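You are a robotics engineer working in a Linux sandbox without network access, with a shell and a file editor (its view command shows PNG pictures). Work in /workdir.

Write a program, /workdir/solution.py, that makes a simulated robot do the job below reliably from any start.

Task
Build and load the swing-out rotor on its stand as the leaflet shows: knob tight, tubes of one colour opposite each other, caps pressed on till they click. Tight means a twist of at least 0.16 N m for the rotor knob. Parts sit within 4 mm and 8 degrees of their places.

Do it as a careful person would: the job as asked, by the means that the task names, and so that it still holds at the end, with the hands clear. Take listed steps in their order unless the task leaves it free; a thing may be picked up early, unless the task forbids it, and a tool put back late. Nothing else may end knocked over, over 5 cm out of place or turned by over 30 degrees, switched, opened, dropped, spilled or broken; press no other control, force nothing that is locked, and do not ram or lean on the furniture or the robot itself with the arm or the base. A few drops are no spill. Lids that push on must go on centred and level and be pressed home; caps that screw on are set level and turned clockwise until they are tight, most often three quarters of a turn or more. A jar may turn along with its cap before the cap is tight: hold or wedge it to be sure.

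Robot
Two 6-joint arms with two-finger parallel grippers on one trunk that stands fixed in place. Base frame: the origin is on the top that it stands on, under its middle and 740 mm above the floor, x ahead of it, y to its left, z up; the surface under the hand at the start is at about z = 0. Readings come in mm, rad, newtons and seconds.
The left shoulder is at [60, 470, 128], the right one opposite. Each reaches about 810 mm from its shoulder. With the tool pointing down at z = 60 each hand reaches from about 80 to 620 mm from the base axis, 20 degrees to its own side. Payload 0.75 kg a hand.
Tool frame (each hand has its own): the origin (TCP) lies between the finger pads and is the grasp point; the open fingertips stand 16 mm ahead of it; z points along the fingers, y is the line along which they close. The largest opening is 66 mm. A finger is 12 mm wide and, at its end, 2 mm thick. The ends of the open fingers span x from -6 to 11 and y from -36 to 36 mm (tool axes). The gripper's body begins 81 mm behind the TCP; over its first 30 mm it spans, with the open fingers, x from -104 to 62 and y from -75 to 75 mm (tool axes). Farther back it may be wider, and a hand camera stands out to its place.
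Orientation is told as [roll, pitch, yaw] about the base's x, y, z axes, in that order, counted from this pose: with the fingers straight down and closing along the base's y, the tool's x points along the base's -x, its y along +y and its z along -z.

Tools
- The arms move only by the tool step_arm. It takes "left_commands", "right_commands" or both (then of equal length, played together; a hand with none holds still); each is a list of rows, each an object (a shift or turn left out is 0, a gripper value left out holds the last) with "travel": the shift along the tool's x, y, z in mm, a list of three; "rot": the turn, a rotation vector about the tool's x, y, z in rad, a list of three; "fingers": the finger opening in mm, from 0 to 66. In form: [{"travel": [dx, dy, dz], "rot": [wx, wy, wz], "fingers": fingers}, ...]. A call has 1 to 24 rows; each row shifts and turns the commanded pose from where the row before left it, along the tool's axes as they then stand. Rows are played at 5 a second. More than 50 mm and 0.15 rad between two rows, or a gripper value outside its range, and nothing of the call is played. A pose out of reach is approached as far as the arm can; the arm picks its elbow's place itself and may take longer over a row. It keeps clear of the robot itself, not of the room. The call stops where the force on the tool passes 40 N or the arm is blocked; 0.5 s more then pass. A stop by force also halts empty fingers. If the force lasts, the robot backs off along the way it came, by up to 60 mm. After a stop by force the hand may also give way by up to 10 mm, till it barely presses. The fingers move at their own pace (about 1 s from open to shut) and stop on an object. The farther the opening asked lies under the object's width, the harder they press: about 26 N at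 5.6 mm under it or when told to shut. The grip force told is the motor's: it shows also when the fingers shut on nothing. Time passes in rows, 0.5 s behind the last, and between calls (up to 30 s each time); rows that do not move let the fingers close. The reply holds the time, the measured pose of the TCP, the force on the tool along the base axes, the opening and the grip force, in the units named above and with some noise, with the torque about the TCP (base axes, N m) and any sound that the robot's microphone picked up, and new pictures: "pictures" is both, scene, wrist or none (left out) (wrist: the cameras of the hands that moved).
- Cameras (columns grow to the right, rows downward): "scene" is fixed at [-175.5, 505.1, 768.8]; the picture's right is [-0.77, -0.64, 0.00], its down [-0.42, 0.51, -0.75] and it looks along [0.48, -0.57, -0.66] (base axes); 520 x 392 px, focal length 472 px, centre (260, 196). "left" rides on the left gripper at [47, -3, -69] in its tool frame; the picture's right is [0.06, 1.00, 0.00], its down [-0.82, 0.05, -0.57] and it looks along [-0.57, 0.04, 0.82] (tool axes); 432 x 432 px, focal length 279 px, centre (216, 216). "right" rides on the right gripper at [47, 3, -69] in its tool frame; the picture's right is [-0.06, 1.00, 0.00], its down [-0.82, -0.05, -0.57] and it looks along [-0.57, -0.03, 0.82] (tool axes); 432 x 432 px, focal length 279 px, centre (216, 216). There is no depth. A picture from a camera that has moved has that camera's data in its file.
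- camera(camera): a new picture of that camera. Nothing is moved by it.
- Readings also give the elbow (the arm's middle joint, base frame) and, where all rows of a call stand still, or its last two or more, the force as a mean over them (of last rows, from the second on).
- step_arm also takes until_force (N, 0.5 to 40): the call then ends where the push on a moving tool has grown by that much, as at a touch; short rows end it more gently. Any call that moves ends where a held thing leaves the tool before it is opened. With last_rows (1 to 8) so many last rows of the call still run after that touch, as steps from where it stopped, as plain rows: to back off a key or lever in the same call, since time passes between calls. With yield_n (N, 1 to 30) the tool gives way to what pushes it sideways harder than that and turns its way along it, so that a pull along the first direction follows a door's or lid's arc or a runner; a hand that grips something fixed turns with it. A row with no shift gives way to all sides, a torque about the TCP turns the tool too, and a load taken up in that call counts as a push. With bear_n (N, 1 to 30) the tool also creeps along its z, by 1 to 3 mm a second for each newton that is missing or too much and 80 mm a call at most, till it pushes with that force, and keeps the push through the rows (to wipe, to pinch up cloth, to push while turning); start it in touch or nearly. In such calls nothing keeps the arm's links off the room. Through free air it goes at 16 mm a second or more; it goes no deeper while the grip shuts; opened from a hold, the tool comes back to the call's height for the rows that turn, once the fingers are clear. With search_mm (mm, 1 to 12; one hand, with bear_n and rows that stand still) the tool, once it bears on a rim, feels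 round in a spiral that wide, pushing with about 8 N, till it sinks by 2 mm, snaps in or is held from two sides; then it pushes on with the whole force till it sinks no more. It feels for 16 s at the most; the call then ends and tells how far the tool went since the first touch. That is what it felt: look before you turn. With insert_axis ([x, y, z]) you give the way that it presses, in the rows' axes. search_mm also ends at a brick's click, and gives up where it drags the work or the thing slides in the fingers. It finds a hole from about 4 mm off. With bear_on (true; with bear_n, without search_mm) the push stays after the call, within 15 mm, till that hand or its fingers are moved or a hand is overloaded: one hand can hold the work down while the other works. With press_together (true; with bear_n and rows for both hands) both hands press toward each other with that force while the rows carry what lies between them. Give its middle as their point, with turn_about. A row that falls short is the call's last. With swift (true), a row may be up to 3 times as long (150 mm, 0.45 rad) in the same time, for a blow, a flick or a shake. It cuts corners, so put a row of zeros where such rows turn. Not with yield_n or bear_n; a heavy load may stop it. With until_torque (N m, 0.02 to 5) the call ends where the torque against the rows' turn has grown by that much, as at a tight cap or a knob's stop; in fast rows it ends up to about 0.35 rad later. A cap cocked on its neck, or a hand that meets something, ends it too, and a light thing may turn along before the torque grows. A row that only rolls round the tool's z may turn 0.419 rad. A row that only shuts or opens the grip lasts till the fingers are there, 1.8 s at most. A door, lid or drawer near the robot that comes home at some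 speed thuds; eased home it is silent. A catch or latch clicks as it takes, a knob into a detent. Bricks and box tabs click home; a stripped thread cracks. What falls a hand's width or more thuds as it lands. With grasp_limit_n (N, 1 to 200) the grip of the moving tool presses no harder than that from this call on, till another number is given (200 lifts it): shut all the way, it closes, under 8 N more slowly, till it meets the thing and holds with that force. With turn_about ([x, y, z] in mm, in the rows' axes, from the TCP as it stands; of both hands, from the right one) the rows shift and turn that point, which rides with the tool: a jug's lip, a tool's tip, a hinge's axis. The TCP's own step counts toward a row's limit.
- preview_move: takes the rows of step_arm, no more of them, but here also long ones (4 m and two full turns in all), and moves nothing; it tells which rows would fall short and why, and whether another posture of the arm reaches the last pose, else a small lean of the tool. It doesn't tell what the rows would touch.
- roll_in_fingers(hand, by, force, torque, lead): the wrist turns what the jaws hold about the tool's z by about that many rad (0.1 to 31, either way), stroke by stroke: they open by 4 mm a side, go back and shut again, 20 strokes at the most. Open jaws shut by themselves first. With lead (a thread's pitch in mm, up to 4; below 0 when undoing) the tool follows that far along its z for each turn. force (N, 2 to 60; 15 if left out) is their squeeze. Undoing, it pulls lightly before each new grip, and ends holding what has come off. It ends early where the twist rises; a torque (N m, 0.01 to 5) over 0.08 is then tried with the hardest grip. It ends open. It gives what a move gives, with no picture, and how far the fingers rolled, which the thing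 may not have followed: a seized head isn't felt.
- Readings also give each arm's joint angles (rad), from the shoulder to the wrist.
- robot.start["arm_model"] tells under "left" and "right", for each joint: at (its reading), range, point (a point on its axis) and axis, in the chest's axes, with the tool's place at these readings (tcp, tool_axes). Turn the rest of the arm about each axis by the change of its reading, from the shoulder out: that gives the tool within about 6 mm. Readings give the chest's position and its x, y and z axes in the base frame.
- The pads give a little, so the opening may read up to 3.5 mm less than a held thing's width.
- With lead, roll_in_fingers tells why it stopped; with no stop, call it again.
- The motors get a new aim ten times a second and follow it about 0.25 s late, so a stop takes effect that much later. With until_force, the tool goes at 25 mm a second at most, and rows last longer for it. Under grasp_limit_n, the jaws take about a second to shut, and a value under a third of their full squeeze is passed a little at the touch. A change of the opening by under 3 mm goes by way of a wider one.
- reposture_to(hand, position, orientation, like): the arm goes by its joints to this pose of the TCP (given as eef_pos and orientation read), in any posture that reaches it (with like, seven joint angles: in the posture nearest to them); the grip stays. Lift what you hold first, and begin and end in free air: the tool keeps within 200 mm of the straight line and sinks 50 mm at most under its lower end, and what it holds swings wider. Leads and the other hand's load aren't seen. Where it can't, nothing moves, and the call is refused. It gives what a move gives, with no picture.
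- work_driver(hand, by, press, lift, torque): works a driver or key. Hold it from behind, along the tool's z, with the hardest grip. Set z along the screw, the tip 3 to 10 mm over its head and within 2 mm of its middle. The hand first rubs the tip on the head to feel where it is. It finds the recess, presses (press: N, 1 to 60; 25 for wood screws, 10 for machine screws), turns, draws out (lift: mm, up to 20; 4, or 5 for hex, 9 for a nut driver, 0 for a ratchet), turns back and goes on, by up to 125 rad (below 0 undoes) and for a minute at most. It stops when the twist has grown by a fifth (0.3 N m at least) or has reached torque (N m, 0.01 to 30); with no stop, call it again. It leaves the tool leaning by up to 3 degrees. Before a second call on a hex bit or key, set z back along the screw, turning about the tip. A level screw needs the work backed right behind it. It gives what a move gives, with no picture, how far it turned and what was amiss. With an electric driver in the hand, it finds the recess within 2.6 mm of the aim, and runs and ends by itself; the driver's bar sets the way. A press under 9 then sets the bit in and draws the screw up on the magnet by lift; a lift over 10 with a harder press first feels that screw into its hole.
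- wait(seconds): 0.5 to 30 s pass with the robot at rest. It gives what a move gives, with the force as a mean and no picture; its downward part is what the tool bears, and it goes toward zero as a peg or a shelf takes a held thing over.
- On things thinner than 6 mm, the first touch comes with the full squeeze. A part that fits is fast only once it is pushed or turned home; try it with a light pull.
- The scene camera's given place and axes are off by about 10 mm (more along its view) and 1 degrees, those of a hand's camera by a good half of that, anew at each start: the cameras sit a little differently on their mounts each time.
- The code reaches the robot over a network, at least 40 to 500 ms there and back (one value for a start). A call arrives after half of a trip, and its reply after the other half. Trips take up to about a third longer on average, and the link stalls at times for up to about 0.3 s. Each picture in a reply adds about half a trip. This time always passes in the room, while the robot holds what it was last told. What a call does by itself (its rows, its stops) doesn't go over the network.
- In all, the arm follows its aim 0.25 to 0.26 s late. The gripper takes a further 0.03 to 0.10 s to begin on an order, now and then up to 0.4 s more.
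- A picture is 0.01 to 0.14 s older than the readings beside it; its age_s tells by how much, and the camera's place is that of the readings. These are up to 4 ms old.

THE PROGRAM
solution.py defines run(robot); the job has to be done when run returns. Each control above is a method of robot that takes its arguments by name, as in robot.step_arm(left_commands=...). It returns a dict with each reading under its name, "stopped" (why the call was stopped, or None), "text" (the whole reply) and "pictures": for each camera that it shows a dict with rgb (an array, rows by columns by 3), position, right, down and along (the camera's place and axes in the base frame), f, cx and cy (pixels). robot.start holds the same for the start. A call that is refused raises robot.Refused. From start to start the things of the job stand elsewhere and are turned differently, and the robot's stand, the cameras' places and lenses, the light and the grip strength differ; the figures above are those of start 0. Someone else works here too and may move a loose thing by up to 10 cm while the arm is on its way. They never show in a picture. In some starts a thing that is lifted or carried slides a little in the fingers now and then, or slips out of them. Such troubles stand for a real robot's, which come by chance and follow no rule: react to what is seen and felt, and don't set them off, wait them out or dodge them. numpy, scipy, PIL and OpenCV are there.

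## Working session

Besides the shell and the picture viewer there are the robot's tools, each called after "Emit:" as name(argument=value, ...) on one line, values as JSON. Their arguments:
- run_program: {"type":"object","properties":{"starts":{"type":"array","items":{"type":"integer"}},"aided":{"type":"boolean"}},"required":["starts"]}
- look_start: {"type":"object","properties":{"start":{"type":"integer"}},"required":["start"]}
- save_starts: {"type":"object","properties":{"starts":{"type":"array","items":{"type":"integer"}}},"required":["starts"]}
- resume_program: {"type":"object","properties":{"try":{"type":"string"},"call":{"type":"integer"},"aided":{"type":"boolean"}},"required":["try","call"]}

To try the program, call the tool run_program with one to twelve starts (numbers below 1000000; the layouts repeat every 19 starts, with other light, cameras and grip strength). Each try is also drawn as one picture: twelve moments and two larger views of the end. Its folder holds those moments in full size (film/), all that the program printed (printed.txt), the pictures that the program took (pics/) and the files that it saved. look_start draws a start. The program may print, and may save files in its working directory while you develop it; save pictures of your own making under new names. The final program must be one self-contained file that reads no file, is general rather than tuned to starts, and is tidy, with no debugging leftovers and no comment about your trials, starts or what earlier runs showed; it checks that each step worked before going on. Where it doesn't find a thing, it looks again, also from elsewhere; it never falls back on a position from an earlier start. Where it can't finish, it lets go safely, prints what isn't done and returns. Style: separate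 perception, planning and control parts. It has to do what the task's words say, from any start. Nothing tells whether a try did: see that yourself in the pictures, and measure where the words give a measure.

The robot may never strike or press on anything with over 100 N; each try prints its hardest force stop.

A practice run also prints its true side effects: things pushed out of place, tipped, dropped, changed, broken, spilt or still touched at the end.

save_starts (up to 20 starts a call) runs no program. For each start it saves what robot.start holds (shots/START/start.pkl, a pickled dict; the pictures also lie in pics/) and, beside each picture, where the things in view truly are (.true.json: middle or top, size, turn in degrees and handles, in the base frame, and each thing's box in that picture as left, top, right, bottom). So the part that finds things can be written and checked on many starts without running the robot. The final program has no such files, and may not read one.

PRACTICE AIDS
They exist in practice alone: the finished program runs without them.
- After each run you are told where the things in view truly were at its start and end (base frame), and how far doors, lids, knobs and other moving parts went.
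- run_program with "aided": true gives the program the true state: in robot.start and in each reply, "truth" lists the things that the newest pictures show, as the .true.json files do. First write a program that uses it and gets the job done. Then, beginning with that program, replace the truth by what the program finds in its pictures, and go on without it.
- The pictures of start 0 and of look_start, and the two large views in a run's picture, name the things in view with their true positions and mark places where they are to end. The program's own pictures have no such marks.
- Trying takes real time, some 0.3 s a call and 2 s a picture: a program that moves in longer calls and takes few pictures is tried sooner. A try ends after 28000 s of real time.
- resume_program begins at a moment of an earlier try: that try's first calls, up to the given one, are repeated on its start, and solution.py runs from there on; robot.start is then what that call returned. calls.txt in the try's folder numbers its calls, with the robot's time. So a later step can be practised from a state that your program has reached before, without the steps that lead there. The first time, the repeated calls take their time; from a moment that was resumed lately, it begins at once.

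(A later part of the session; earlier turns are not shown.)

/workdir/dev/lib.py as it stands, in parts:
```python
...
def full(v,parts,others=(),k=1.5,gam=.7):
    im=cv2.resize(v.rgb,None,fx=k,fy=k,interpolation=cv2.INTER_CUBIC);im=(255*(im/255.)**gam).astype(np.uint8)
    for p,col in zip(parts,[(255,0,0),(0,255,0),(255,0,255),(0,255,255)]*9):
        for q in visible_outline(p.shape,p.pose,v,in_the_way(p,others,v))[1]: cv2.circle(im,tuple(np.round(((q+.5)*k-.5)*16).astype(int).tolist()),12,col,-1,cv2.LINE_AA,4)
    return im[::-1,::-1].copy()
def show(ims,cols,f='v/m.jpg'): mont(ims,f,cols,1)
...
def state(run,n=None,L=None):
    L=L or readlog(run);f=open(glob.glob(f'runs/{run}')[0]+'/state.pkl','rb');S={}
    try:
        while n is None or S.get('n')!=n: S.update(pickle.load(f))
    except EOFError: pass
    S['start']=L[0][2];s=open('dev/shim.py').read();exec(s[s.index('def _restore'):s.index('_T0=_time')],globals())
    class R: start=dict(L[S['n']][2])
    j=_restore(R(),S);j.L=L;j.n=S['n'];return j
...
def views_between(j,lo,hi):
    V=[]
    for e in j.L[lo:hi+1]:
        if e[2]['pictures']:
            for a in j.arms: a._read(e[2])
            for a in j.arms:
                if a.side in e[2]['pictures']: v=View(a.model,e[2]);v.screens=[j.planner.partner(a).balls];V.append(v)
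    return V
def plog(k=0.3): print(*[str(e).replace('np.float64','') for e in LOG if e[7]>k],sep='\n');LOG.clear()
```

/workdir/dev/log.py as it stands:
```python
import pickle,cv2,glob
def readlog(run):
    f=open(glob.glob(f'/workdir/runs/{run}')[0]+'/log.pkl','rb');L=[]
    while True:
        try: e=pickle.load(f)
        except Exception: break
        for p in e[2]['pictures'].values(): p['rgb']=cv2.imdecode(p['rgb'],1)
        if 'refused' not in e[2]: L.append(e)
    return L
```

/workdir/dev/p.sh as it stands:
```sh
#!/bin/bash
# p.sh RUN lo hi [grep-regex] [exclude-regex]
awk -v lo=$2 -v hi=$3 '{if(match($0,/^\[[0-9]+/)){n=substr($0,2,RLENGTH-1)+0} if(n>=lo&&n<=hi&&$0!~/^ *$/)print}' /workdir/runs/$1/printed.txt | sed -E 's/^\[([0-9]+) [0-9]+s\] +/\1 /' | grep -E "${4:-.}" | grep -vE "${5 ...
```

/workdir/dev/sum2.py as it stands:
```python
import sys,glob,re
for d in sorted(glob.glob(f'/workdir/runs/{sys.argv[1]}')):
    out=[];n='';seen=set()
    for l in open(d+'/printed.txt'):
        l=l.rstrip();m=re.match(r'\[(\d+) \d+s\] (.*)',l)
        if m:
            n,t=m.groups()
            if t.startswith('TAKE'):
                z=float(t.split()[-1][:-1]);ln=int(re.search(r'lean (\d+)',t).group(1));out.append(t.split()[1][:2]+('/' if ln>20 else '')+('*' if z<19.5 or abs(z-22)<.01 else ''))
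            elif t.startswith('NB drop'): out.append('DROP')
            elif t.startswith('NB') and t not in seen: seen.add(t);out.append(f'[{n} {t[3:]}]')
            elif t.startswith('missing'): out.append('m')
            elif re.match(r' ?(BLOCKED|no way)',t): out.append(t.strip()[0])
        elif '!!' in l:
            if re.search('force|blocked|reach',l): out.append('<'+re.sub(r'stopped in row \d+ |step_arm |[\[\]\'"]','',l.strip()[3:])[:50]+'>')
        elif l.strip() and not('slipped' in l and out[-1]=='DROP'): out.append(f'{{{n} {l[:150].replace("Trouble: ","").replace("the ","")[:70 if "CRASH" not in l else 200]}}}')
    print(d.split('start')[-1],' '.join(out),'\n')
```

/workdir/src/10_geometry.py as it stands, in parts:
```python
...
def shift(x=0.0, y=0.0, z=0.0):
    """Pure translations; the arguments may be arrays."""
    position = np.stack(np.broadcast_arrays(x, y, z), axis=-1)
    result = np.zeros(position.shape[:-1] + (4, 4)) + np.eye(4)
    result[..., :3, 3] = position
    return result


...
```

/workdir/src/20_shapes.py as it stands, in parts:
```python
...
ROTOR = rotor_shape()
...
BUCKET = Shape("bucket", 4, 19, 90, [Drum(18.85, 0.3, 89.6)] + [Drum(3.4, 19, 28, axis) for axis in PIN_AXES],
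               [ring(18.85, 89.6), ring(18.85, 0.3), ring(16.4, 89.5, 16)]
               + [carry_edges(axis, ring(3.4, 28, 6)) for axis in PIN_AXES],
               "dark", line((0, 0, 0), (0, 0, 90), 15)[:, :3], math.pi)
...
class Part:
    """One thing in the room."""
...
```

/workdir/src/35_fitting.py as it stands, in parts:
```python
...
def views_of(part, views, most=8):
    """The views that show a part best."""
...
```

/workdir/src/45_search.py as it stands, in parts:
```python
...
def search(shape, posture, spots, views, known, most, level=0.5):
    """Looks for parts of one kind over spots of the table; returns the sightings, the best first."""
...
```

```bash
cd /workdir && export OMP_NUM_THREADS=1; python dev/sum2.py '019_start64' | sed -E 's/\[[0-9]+ (PHANTOM|MISS)[^]]*\](t[0-9])?\] //g' | cut -c1-1500;  python dev/sum2.py '019_start60' | sed -E 's/\[[0-9]+ (PHANTOM)[^]]*\](t[0-9])?\] //g' | cut -c1100-2600; W=330 dev/p.sh 019_start65 160 225 missing | head -5; W=200 dev/p.sh 019_start65 360 376; cat > /tmp/a.py <<'EOF'
exec(open('/workdir/dev/lib.py').read())
def note(*a): pass
run='019_start65';L=readlog(run)
j=state(run,100,L);V=views_between(j,95,222);p=Part(BUCKET,shift(326,-217,-26));ims=[full(v,[],k=.9) for v in views_of(p,V,4)]
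search(BUCKET,'lying',j.scene.spots,V,[t for t in state(run,222,L).scene.things],3);plog(0)
run='019_start63';L=readlog(run)
j=state(run,413,L);V=views_between(j,335,412);p=Part(ROTOR,shift(303,98,0));ims+=[full(v,[],k=.9) for v in views_of(p,V,4)]
show(ims,4)
EOF
python /tmp/a.py
```

```text
64 ad* bu* kn* DROP [211 MISS kno[612,-431,19]t90] co* ro co <258 right hand out of reach, approached as far as > <262 right hand out of reach, approached as far as > <263 right hand out of reach, approached as far as > {264 fingers did not get round collar} [345 MISS buc[263,23,19]t90] co kn/* {391 knob did not stay where it was put} kn bu/* bu/ bu DROP <590 the right upper arm leant on something, up to > {585 right arm was stopped: stopped in row 4 (right hand): arm was blocked } [669 MISS buc[117,-100,19]t90] bu/* bu/ bu bu DROP <759 right hand out of reach, approached as far as > bu DROP <851 the right upper arm leant on something, up to > {844 right arm was stopped: stopped in row 3 (right hand): arm was blocked } m m m m [963 MISS buc[178,-173,19]t90] bu/ ad ad ad DROP <1069 right hand out of reach, approached as far as> [1145 MISS ada[303,-314,14]t90] ad/* ad/* {1169 adapter is not where it was} [1247 MISS ada[355,-324,14]t90] ad/* {1251 adapter is not where it was} ad/* {1332 adapter is not where it was} ad ad/ {1440 adapter is not where it was} ad/* {1522 adapter is not where it was} ad/* {1603 adapter is not where it was} ad/* {1685 adapter is not where it was} {1763 GIVE UP adapter cannot be taken to its place} {1763 Not done: 1 x adapter not in place; 2 x blue tube not in place; 2 x re} {1763 real 3722 cpu 802} 

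} bu/* bu bu bu/ {1247 bucket is not where it was} [1324 ok col[397,-140,120]t180] [1324 ok buc[66,-143,19]t90] bu/ ad DROP <1365 right hand out of reach, approached as far as> [1441 ok ada[391,-264,14]t90] ad/ {1446 adapter is not where it was} ad/ ad/ ad ad DROP <1619 right hand out of reach, approached as far as> [1695 ok ada[336,-352,15]t90] ad/* ad/ B re/* {1771 red tube has turned too far in fingers} [1851 ok red[320,127,16]t96] [1851 ok blu[292,47,16]t96] [1851 ok red[178,-112,9]t88] [1851 ok blu[287,12,16]t95] re/* {1871 red tube has turned too far in fingers} m m m m m m m m m m m m [2038 ok red[359,169,9]t88] [2038 MISS blu[295,49,16]t95] [2038 ok blu[293,11,16]t95] bl/* re/ {2068 fingers did not get round red tube} {2068 Not done: 2 x blue tube not in place; 2 x red tube not in place; 4 x c} {2068 real 5174 cpu 1737} 

170 missing ['bucket'] [('bucket', 331, -222, 18, 87, (0.41), (0.36)), ('bucket', 327, -218, 18, 89, (0.53), (0.13))]
177 missing ['bucket'] [('bucket', 333, -220, 18, 90, (0.42), (0.37)), ('bucket', 333, -222, 13, 95, (0.44), (0.36))]
183 missing ['bucket'] [('bucket', 333, -220, 18, 90, (0.42), (0.37))]
189 missing ['bucket'] [('bucket', 333, -220, 18, 90, (0.42), (0.37)), ('bucket', 333, -222, 13, 95, (0.44), (0.36)), ('bucket', 98, 396, 119, 88, (0.38), (0.33))]
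196 missing ['bucket'] [('bucket', 333, -220, 18, 90, (0.42), (0.37)), ('bucket', 333, -221, 19, 88, (0.4), (0.35))]
361 at grasp (0.1 -0.1 -0.4 -0.3 0.0 0.0)
362 closed 28.80 24.50 (4.2 2.4 -1.6 0.1 0.0 0.5)
366 held (0.9 0.0 -5.7 0.1 5.3 -0.0) 0.55 43 28.80
367 moved 16.00 (0.4 0.1 0.8 0.6 -0.3 -0.3) F [-4.5, 2.9, -0.1]
368 moved -1.50 (2.3 -1.3 8.3 -0.3 -0.5 -0.1) F [-1.5, 0.7, 14.4]
369 moved 30.00 (0.0 0.4 -0.7 -0.1 0.2 -0.0) F [-0.2, -0.2, -3.6]
369 TROUBLE in hand the collar cannot be set down there
371 moved 38.70 (-0.7 1.0 -0.7 0.1 0.1 -0.1) F [0.5, -0.3, 1.4]
372 moved 28.00 (-0.1 0.2 -0.9 0.0 -0.0 -0.1) F [-0.2, -0.5, 1.5]
373 moved 17.10 (0.3 -0.1 -0.4 -0.0 0.1 -0.1) F [0.5, -1.1, 0.8]
374 moved 6.70 (-0.1 0.0 0.4 -0.0 0.0 0.0) F [0.8, -0.9, 4.3]
375 moved -2.90 (1.6 -1.0 9.4 -0.3 -0.4 0.2) F [-3.1, 2.0, 19.3]
Trouble: the collar cannot be set down there
('bucket', 'lying', 329, -219, 19, (0.16), (0.35), (0.48), 90)
```

View /workdir/v/m.jpg

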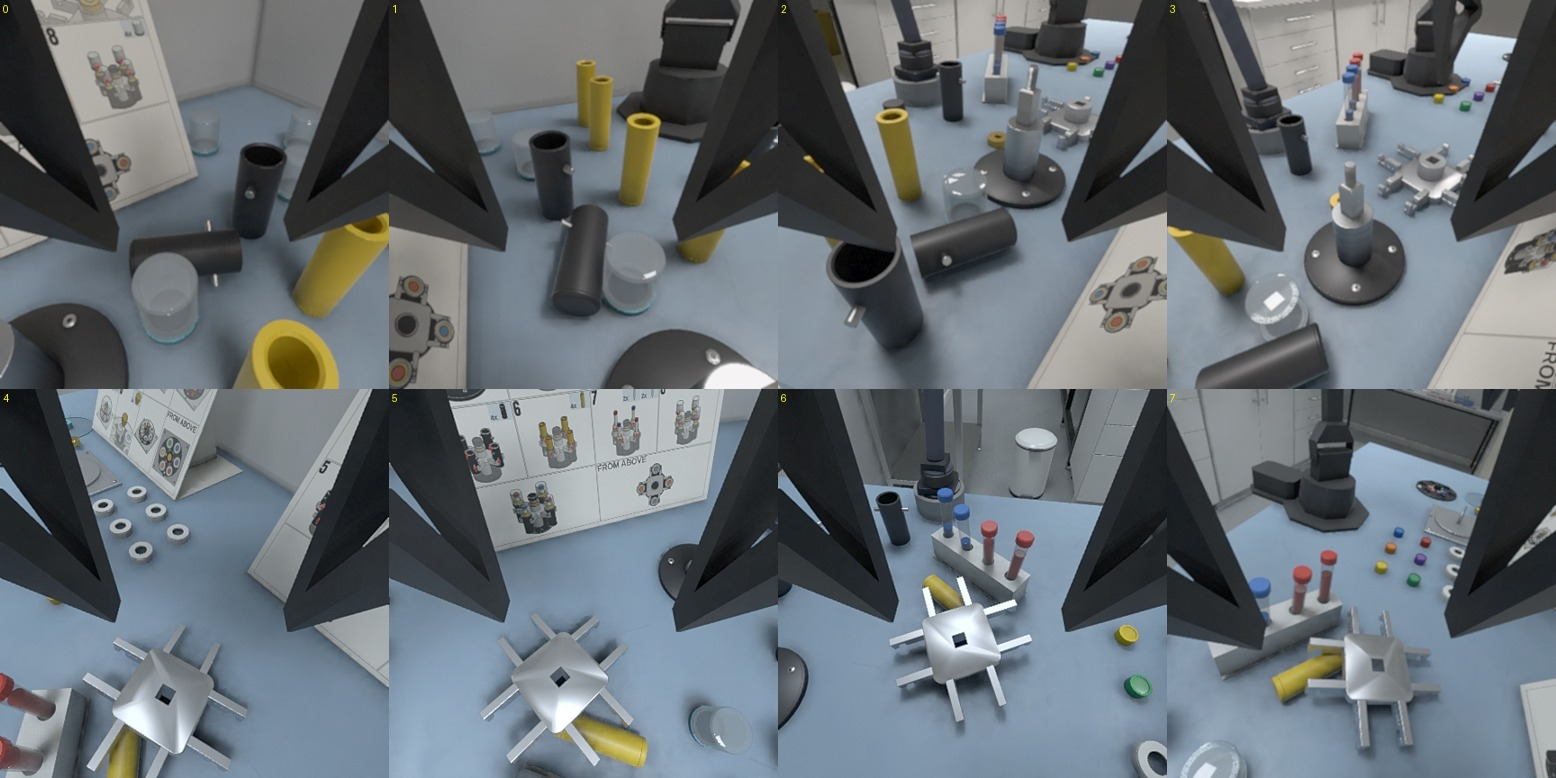

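```bash
cd /workdir; cp -r src bak/src_019; wc -l src/*
```

```text
    18 src/00_head.py
   173 src/10_geometry.py
   286 src/20_shapes.py
    56 src/25_body.py
   143 src/30_views.py
   114 src/35_fitting.py
   163 src/40_calibration.py
   294 src/45_search.py
   234 src/48_scene.py
   397 src/50_planning.py
   175 src/60_control.py
   336 src/65_skills.py
   100 src/70_job.py
  2489 total
```

```bash
cd /workdir; cat src/00_head.py src/10_geometry.py src/20_shapes.py
```

```text
"""Builds and loads a swing-out centrifuge rotor with two arms.

The file has five parts: geometry, perception, planning, control and the job itself.
Lengths are in mm, angles in rad, and poses are 4 x 4 matrices in the base frame.
"""
import itertools
import math
from contextlib import suppress
from dataclasses import dataclass, replace
from functools import cached_property

import cv2
import numpy as np
from scipy import sparse
from scipy.sparse.csgraph import connected_components, dijkstra
from scipy.spatial.distance import cdist
from scipy.spatial.transform import Rotation

# ======================================================================================
# Geometry: poses and arm kinematics
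# ======================================================================================

DEG = math.pi / 180
UP = np.array([0.0, 0.0, 1.0])
SIDES = ("left", "right")


def shift(x=0.0, y=0.0, z=0.0):
    """Pure translations; the arguments may be arrays."""
    position = np.stack(np.broadcast_arrays(x, y, z), axis=-1)
    result = np.zeros(position.shape[:-1] + (4, 4)) + np.eye(4)
    result[..., :3, 3] = position
    return result


def turn(axis, angle):
    """Pure rotations about "x", "y" or "z"; the angle may be an array."""
    i, j = {"x": (1, 2), "y": (2, 0), "z": (0, 1)}[axis]
    result = np.zeros(np.shape(angle) + (4, 4)) + np.eye(4)
    result[..., i, i] = result[..., j, j] = np.cos(angle)
    result[..., j, i] = np.sin(angle)
    result[..., i, j] = -result[..., j, i]
    return result


def make_pose(rotation, position):
    result = np.eye(4)
    result[:3, :3] = rotation
    result[:3, 3] = position
    return result


def inverse(pose):
    return make_pose(pose[:3, :3].T, -pose[:3, :3].T @ pose[:3, 3])


def apply(pose, points):
    """Carries points by a pose, or by each of a stack of poses."""
    points = np.asarray(points, float)
    if pose.ndim == 2:
        return points @ pose[:3, :3].T + pose[:3, 3]
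    return points @ pose[:, :3, :3].transpose(0, 2, 1) + pose[:, None, :3, 3]


def nudge(pose, delta):
    """Shifts a pose by delta[:3] and turns it about its origin by the vector delta[3:]."""
    delta = np.asarray(delta, float)
    return make_pose(cv2.Rodrigues(delta[3:])[0] @ pose[:3, :3], pose[:3, 3] + delta[:3])


def difference(pose, origin):
    """The nudge that leads from origin to pose."""
    spin = Rotation.from_matrix(pose[:3, :3] @ origin[:3, :3].T).as_rotvec()
    return np.r_[pose[:3, 3] - origin[:3, 3], spin]


def norm(vectors):
    return np.sqrt(np.sum(np.square(vectors), axis=-1))


def unit(vectors):
    vectors = np.asarray(vectors, float)
    return vectors / np.maximum(norm(vectors), 1e-9)[..., None]


def bearing(vector):
    return math.atan2(vector[1], vector[0])


def wrap(angle, period=2 * math.pi):
    return (angle + period / 2) % period - period / 2


def lean(pose):
    """The angle between a pose's z axis and the vertical."""
    return math.acos(float(np.clip(pose[2, 2], -1, 1)))


def levelled(pose, height):
    """A nearly upright pose made plumb about the point of its axis at that height."""
    return shift(*apply(pose, [0, 0, height]) - height * UP) @ turn("z", bearing(pose[:, 0]))


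FINGERS_DOWN = turn("y", math.pi)


def hand_attitude(heading, tilt, roll=0.0):
    """Fingers down and rolled about the vertical, then tilted to point toward a heading."""
    return turn("z", heading) @ turn("y", -np.asarray(tilt)) @ turn("z", roll) @ FINGERS_DOWN


class Chain:
    """Kinematics of one arm: waist, shoulder, elbow, forearm roll, wrist pitch, wrist roll."""

    LOWER = np.array([-3.0, -1.75, 0.33, -2.9, 0.22, -2.97])
    UPPER = np.array([3.0, 1.17, 3.00, 2.9, 2.12, 2.97])
    LINK = 300.0
    ELBOW_SETBACK = 59.55
    HAND_LENGTH = 199.75

    def __init__(self, shoulder, offsets=(0.0,) * 6):
        self.shoulder = shoulder
        self.offsets = np.array(offsets)

    def frames(self, joints):
        """Poses of the upper arm, the forearm and the tool."""
        q = np.moveaxis(joints + self.offsets, -1, 0)
        upper = self.shoulder @ turn("z", q[0]) @ turn("y", q[1])
        fore = upper @ shift(self.ELBOW_SETBACK, 0, self.LINK) @ turn("y", q[2] - math.pi / 2)
        wrist = fore @ shift(self.LINK) @ turn("x", q[3]) @ turn("y", q[4]) @ turn("x", q[5])
        return upper, fore, wrist @ shift(self.HAND_LENGTH) @ turn("y", math.pi / 2)

    def tool(self, joints):
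        return self.frames(joints)[2]

    def solve(self, tool):
        """Joint angles for one tool pose or a stack of them (elbow up, wrist bent down)."""
        local = inverse(self.shoulder) @ tool
        x, y, z = np.moveaxis(local[..., :3, 3] - self.HAND_LENGTH * local[..., :3, 2], -1, 0)
        upper, fore = math.hypot(self.ELBOW_SETBACK, self.LINK), self.LINK
        setback = math.atan2(self.ELBOW_SETBACK, self.LINK)
        cosine = np.clip((x * x + y * y + z * z - upper**2 - fore**2) / (2 * upper * fore), -1, 1)
        bend = np.arccos(cosine)
        waist = np.arctan2(y, x)
        rise = np.arctan2(np.hypot(x, y), z) - np.arctan2(fore * np.sin(bend), upper + fore * cosine)
        rest = turn("y", math.pi / 2 - rise - bend) @ turn("z", -waist) @ local @ turn("y", -math.pi / 2)
        joints = [waist, rise - setback, bend + setback,
                  np.arctan2(rest[..., 1, 0], -rest[..., 2, 0]),
                  np.arccos(np.clip(rest[..., 0, 0], -1, 1)),
                  np.arctan2(rest[..., 0, 1], rest[..., 0, 2])]
        return np.stack(joints, axis=-1) - self.offsets

    @classmethod
    def slack(cls, joints):
        """How far the joints stay from their limits; below 0 the pose is out of reach."""
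        return np.minimum(joints - cls.LOWER, cls.UPPER - joints).min(axis=-1)

    def jacobian(self, joints):
        tools = self.tool(joints + np.vstack([np.zeros(6), 1e-5 * np.eye(6)]))
        return np.array([difference(tool, tools[0]) for tool in tools[1:]]).T / 1e-5


class Readings:
    """Translates between one arm's raw readings and joint angles."""

    def __init__(self, start, side):
        self.side = side
        model = start["arm_model"][side]
        self.chain = Chain(shift(*np.add(model["point"][1], [0, 0, start["chest position"][2]])))
        mirror = model["axis"][0][2]
        self.signs = np.array([mirror, 1, 1, mirror, 1, mirror])

    def tool(self, reply):
        attitude = Rotation.from_euler("xyz", reply[self.side + "_orientation"]).as_matrix()
        return make_pose(attitude, reply[self.side + "_eef_pos"]) @ FINGERS_DOWN

    def joints(self, reply):
        """The coarsely told joint angles, sharpened by the finely told tool pose."""
        told = np.delete(reply[self.side + "_joint angles"], 2) * self.signs
        weight = np.array([10, 10, 10, 2000, 2000, 2000.0])
        system = np.vstack([self.chain.jacobian(told) * weight[:, None], 700 * np.eye(6)])
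        error = np.r_[difference(self.tool(reply), self.chain.tool(told)) * weight, np.zeros(6)]
        return told + np.linalg.lstsq(system, error, rcond=None)[0]

    def posture_request(self, joints):
        tool = self.chain.tool(joints)
        attitude = Rotation.from_matrix((tool @ FINGERS_DOWN)[:3, :3]).as_euler("xyz")
        return {"hand": self.side, "position": tool[:3, 3].tolist(), "orientation": attitude.tolist(),
                "like": np.insert(joints * self.signs, 2, 0.0).tolist()}


# ======================================================================================
# Geometry: the parts
# ======================================================================================

def ring(radius, height, count=28):
    """Points and tangents of a level circle, as rows of six numbers."""
    angle = (np.arange(count) + 0.5) * 2 * math.pi / count
    cosine, sine = np.cos(angle), np.sin(angle)
    return np.column_stack([radius * cosine, radius * sine, np.full(count, height), -sine, cosine, np.zeros(count)])


def line(start, end, spacing=7.0):
    """Points and tangents of a straight edge."""
    along = np.subtract(end, start)
    count = max(round(norm(along) / spacing), 1)
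    return np.hstack([start + (np.arange(count)[:, None] + 0.5) / count * along, np.tile(unit(along), (count, 1))])


def loop(*corners):
    return np.vstack([line(a, b) for a, b in zip(corners, corners[1:] + corners[:1])])


def carry_edges(pose, edges):
    return np.hstack([apply(pose, edges[:, :3]), edges[:, 3:] @ pose[:3, :3].T])


def crossing(start, along, low, high):
    """Where rays enter and leave a slab, as shares of their length."""
    along = np.where(np.abs(along) < 1e-9, 1e-9, along)
    first, second = (low - start) / along, (high - start) / along
    return np.minimum(first, second), np.maximum(first, second)


class Drum:
    """A solid cylinder about the z axis of its pose."""

    TAPER = 1.0  # the share of the radius that is left at the low end

    def __init__(self, radius, low, high, pose=np.eye(4)):
        self.radius, self.low, self.high = radius, low, high
        self.pose, self.inward = pose, inverse(pose)
        self.corners = apply(pose, np.vstack([ring(radius, low, 12), ring(radius, high, 12)])[:, :3])

    def flanks(self, eye):
        """The two straight edges of the silhouette."""
        eye = apply(self.inward, eye)
        half = math.acos(self.radius / max(norm(eye[:2]), self.radius))
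        edge = line((self.radius * self.TAPER, 0, self.low), (self.radius, 0, self.high), min(0.7 * self.radius, 6.0))
        return np.vstack([carry_edges(self.pose @ turn("z", bearing(eye) + side), edge) for side in (-half, half)])

    def hides(self, points, eye, growth):
        start = apply(self.inward, points)
        along = apply(self.inward, eye) - start
        enter, leave = crossing(start[:, 2], along[:, 2], self.low - growth, self.high + growth)
        squared = np.sum(along[:, :2] ** 2, axis=1) + 1e-9
        nearest = -np.sum(start[:, :2] * along[:, :2], axis=1) / squared
        spread = nearest**2 - (np.sum(start[:, :2] ** 2, axis=1) - (self.radius + growth) ** 2) / squared
        half = np.sqrt(np.maximum(spread, 0))
        return np.maximum(np.maximum(enter, nearest - half), 0) < np.minimum(np.minimum(leave, nearest + half), 1)

    def distance(self, points):
        local = apply(self.inward, points)
        sideways = norm(local[..., :2]) - self.radius
        lengthways = np.maximum(self.low - local[..., 2], local[..., 2] - self.high)
        return np.hypot(np.maximum(sideways, 0), np.maximum(lengthways, 0))


class Cone(Drum):
    """A drum whose outline runs to a point at its low end."""

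    TAPER = 0.1

    def hides(self, points, eye, growth):
        return np.zeros(len(points), bool)


class ClearDrum(Cone):
    """A drum that takes up room but does not show."""

    def flanks(self, eye):
        return np.zeros((0, 6))


class Block:
    """A solid box along the axes of its pose."""

    def __init__(self, corner, opposite, pose=np.eye(4)):
        self.low, self.high = np.minimum(corner, opposite), np.maximum(corner, opposite)
        self.inward = inverse(pose)
        self.corners = apply(pose, list(itertools.product(*zip(corner, opposite))))

    def flanks(self, eye):
        return np.zeros((0, 6))

    def hides(self, points, eye, growth):
        start = apply(self.inward, points)
        enter, leave = crossing(start, apply(self.inward, eye) - start, self.low - growth, self.high + growth)
        return np.maximum(enter.max(axis=1), 0) < np.minimum(leave.min(axis=1), 1)

    def distance(self, points):
        local = apply(self.inward, points)
        return norm(local - np.clip(local, self.low, self.high))


@dataclass(eq=False)
class Shape:
    """A kind of part. Its origin is the middle of its foot, and z is its axis."""

    name: str
    number: int
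    radius: float
    height: float
    solids: list
    edges: list
    colour: str
    colour_points: list
    period: float = 0.0  # the turn after which it looks the same; 0 if it is round
    opaque: bool = True
    slope: float = 0.0  # how steeply its axis rises when it lies on its side

    @cached_property
    def end_for_end(self):
        return shift(z=self.height) @ turn("y", math.pi)

    @cached_property
    def lying_pose(self):
        """How it lies on its side with its middle over the origin."""
        pose = turn("y", math.pi / 2 - self.slope) @ shift(z=-self.height / 2)
        return shift(z=-apply(pose, np.vstack(self.edges)[:, :3])[:, 2].min()) @ pose

    def hides(self, points, eye, growth):
        return np.any([solid.hides(points, eye, growth) for solid in self.solids], axis=0)

    def outline(self, eye):
        """The edges that an eye sees, all in the part's own axes."""
        edges = np.vstack(self.edges + [solid.flanks(eye) for solid in self.solids])
        return edges[~self.hides(edges[:, :3], eye, -0.3)]


QUARTERS = turn("z", np.arange(4) * math.pi / 2)
PIN_HEIGHT = 68.5
PIN_AXES = shift(z=PIN_HEIGHT) @ turn("x", np.array([-0.5, 0.5]) * math.pi)


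def rotor_shape():
    solids, edges = [Drum(19, 12, 38)], [ring(19, 38)]
    for quarter in QUARTERS:
        solids.append(Block((0, -30, 0), (42, 30, 12), quarter))
        own = [line((42, -20, 12), (42, 20, 12)), line((8.4, -8.4, 38), (8.4, 8.4, 38), 5),
               carry_edges(shift(30, 30), ring(12, 12, 12)[:3])]
        for inner, outer in ((20.3, 28.8), (-20.3, -28.8)):
            solids += [Block((40, inner, 0), (83.5, outer, 10), quarter), Block((40, inner, 10), (65, outer, 20), quarter),
                       Block((78.5, inner, 10), (83.5, outer, 20), quarter)]
            own += [loop((near, inner, 20), (far, inner, 20), (far, outer, 20), (near, outer, 20))
                    for near, far in ((40, 64.5), (79, 83.5))]
            own += [line((42, y, 0), (83.5, y, 0)) for y in (inner, outer)]
            own += [line((83.5, y, 0), (83.5, y, 20)) for y in (inner, outer)] + [line((83.5, inner, 0), (83.5, outer, 0))]
        edges.append(carry_edges(quarter, np.vstack(own)))
    marks = apply(QUARTERS, [(28, 0, 12), (55, 24.5, 15), (55, -24.5, 15)]).reshape(-1, 3)
    return Shape("rotor", 1, 88, 38, solids, edges, "grey", marks, math.pi / 2)


def tube_shape(colour, filled_to):
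    solids = [Drum(10.6, 109.6, 120), ClearDrum(7.8, 20, 110), Drum(7, 22.7, filled_to), Cone(7, 1.5, 22.7)]
    return Shape(colour + " tube", 2, 10.5, 120, solids, [ring(10.6, 120, 20), ring(10.6, 109.6, 20), ring(7, filled_to, 8)],
                 colour, ring(4, 115, 4)[:, :3], slope=1.8 * DEG)


STAND = Shape("stand", 1, 57.5, 134,
              [Drum(57.5, 0, 8), Drum(20, 8, 76.3), Block((-8, -8, 76), (8, 8, 112)), Drum(4.9, 114, 133)],
              [ring(57.5, 8, 48), ring(57.5, 0, 48), ring(20, 76.3), ring(4, 134, 10)]
              + [carry_edges(quarter, line((8, 8, 77), (8, 8, 111), 4)) for quarter in QUARTERS],
              "black", ring(42, 8, 12)[:, :3], math.pi / 2)
ROTOR = rotor_shape()
COLLAR = Shape("collar", 1, 16, 12, [Drum(15.9, 0, 12)], [ring(15.9, 12), ring(15.9, 0), ring(6.1, 12, 14)],
               "yellow", ring(11, 8, 6)[:, :3])
KNOB = Shape("knob", 1, 19, 28, [Drum(18.7, 12.5, 27.5), Drum(13, 0, 12.5)], [ring(18.6, 27.5), ring(18.7, 12.5)],
             "black", ring(11, 20, 6)[:, :3], slope=24.5 * DEG)
BUCKET = Shape("bucket", 4, 19, 90, [Drum(18.85, 0.3, 89.6)] + [Drum(3.4, 19, 28, axis) for axis in PIN_AXES],
               [ring(18.85, 89.6), ring(18.85, 0.3), ring(16.4, 89.5, 16)]
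               + [carry_edges(axis, ring(3.4, 28, 6)) for axis in PIN_AXES],
               "dark", line((0, 0, 0), (0, 0, 90), 15)[:, :3], math.pi)
ADAPTER = Shape("adapter", 4, 14.8, 99, [Drum(14.7, 0.3, 98.8)], [ring(14.7, 98.8), ring(14.7, 0.3), ring(9, 98.6, 14)],
                "yellow", line((0, 0, 0), (0, 0, 99), 16)[:, :3])
TUBES = (tube_shape("blue", 60.5), tube_shape("red", 90.5))
CAP = Shape("cap", 4, 22, 55, [Drum(21.3, 6.5, 54), Drum(22.3, 0, 6.5)], [ring(20.6, 54.4), ring(21.6, 6.6), ring(22.3, 0)],
            "milky", np.vstack([ring(10, height, 3) for height in (15, 30, 45)])[:, :3], opaque=False)
RACK = Shape("rack", 1, 90, 50, [Block((-84, -20, 0), (84, 20, 50))],
             [loop((-84, -20, 50), (84, -20, 50), (84, 20, 50), (-84, 20, 50))],
             "grey", line((-84, 14, 50), (84, 14, 50), 28)[:, :3], math.pi)
LEAFLET_SLANT = turn("y", 30 * DEG)
LEAFLET = Shape("leaflet", 1, 470, 266, [Block((0, -210, 0), (300, 210, 307), LEAFLET_SLANT)],
                [carry_edges(LEAFLET_SLANT, loop((0, -210, 7), (0, 210, 7), (0, 210, 307), (0, -210, 307)))],
                "grey", apply(LEAFLET_SLANT, line((0, -240, 100), (0, 240, 100), 80)[:, :3]), 2 * math.pi)
WALL = Shape("wall", 2, 3000, 1500, [Block((0, -2000, 0), (1000, 2000, 1500))], [], "grey", [], opaque=False)


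@dataclass(eq=False)
class Part:
    """One thing in the room."""

    shape: Shape
    pose: np.ndarray
    seat: "Part" = None  # what it has been mounted on
    fastened: bool = False  # screwed tight or clicked home

    @property
    def foot(self):
        return self.pose[:3, 3]

    @property
    def middle(self):
        return self.foot + self.pose[:3, 2] * self.shape.height / 2

    @property
    def top(self):
        return self.foot + self.pose[:3, 2] * self.shape.height

    @property
    def posture(self):
        return "lying" if abs(self.pose[2, 2]) < 0.7 else "upright" if self.pose[2, 2] > 0 else "inverted"

    @property
    def perched(self):
        """Whether it rests on something else than the table or the rack's floor."""
        if self.posture == "lying":
            rest = Part(self.shape, self.shape.lying_pose)
            return abs(self.pose[2, 2] - rest.pose[2, 2]) > 0.07 or self.middle[2] > rest.middle[2] + 3
        return abs(self.pose[2, 2]) < 0.99 or self.middle[2] > self.shape.height / 2 + 8

    @property
    def size(self):
        """The radius of a ball about the middle that holds the part."""
        return math.hypot(self.shape.radius, self.shape.height / 2)

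    def hides(self, points, eye):
        inward = inverse(self.pose)
        return self.shape.hides(apply(inward, points), apply(inward, eye), 0.7)

    def distance(self, points):
        local = apply(inverse(self.pose), points)
        return np.min([solid.distance(local) for solid in self.shape.solids], axis=0)


# The leaflet's steps in order: the parts, what carries them, and where they belong in its axes.
# Where a step has two kinds of parts, they take turns round the stand.
LEAFLET_STEPS = [
    ((ROTOR,), STAND, [shift(z=76.3)]),
    ((COLLAR,), ROTOR, [shift(z=38)]),
    ((KNOB,), COLLAR, [shift(z=12)]),
    ((BUCKET,), ROTOR, QUARTERS @ shift(71.7, 0, 12.9 - PIN_HEIGHT)),
    ((ADAPTER,), BUCKET, [shift(z=3.5)]),
    (TUBES, ADAPTER, [shift(z=5.5)]),
    ((CAP,), BUCKET, [shift(z=81)]),
]


@dataclass(eq=False)
class Place:
    """Where a part belongs on its seat or, without a seat, where it is put on the table."""

    shape: Shape
    seat: Part
    offset: np.ndarray
    stopover: bool = False  # the part only waits here to be taken on

    @property
    def pose(self):
        return self.seat.pose @ self.offset if self.seat else self.offset

    def lent_to(self, shape):
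        """This place as a stopover for a tube of either colour, or None."""
        return replace(self, shape=shape, stopover=True) if shape in TUBES and self.shape in TUBES else None

    def turned(self, angle):
        return replace(self, offset=self.offset @ turn("z", angle))


class Trouble(Exception):
    """A step did not work out."""


class NoWay(Trouble):
    """A move was not begun, because it cannot be made."""
```

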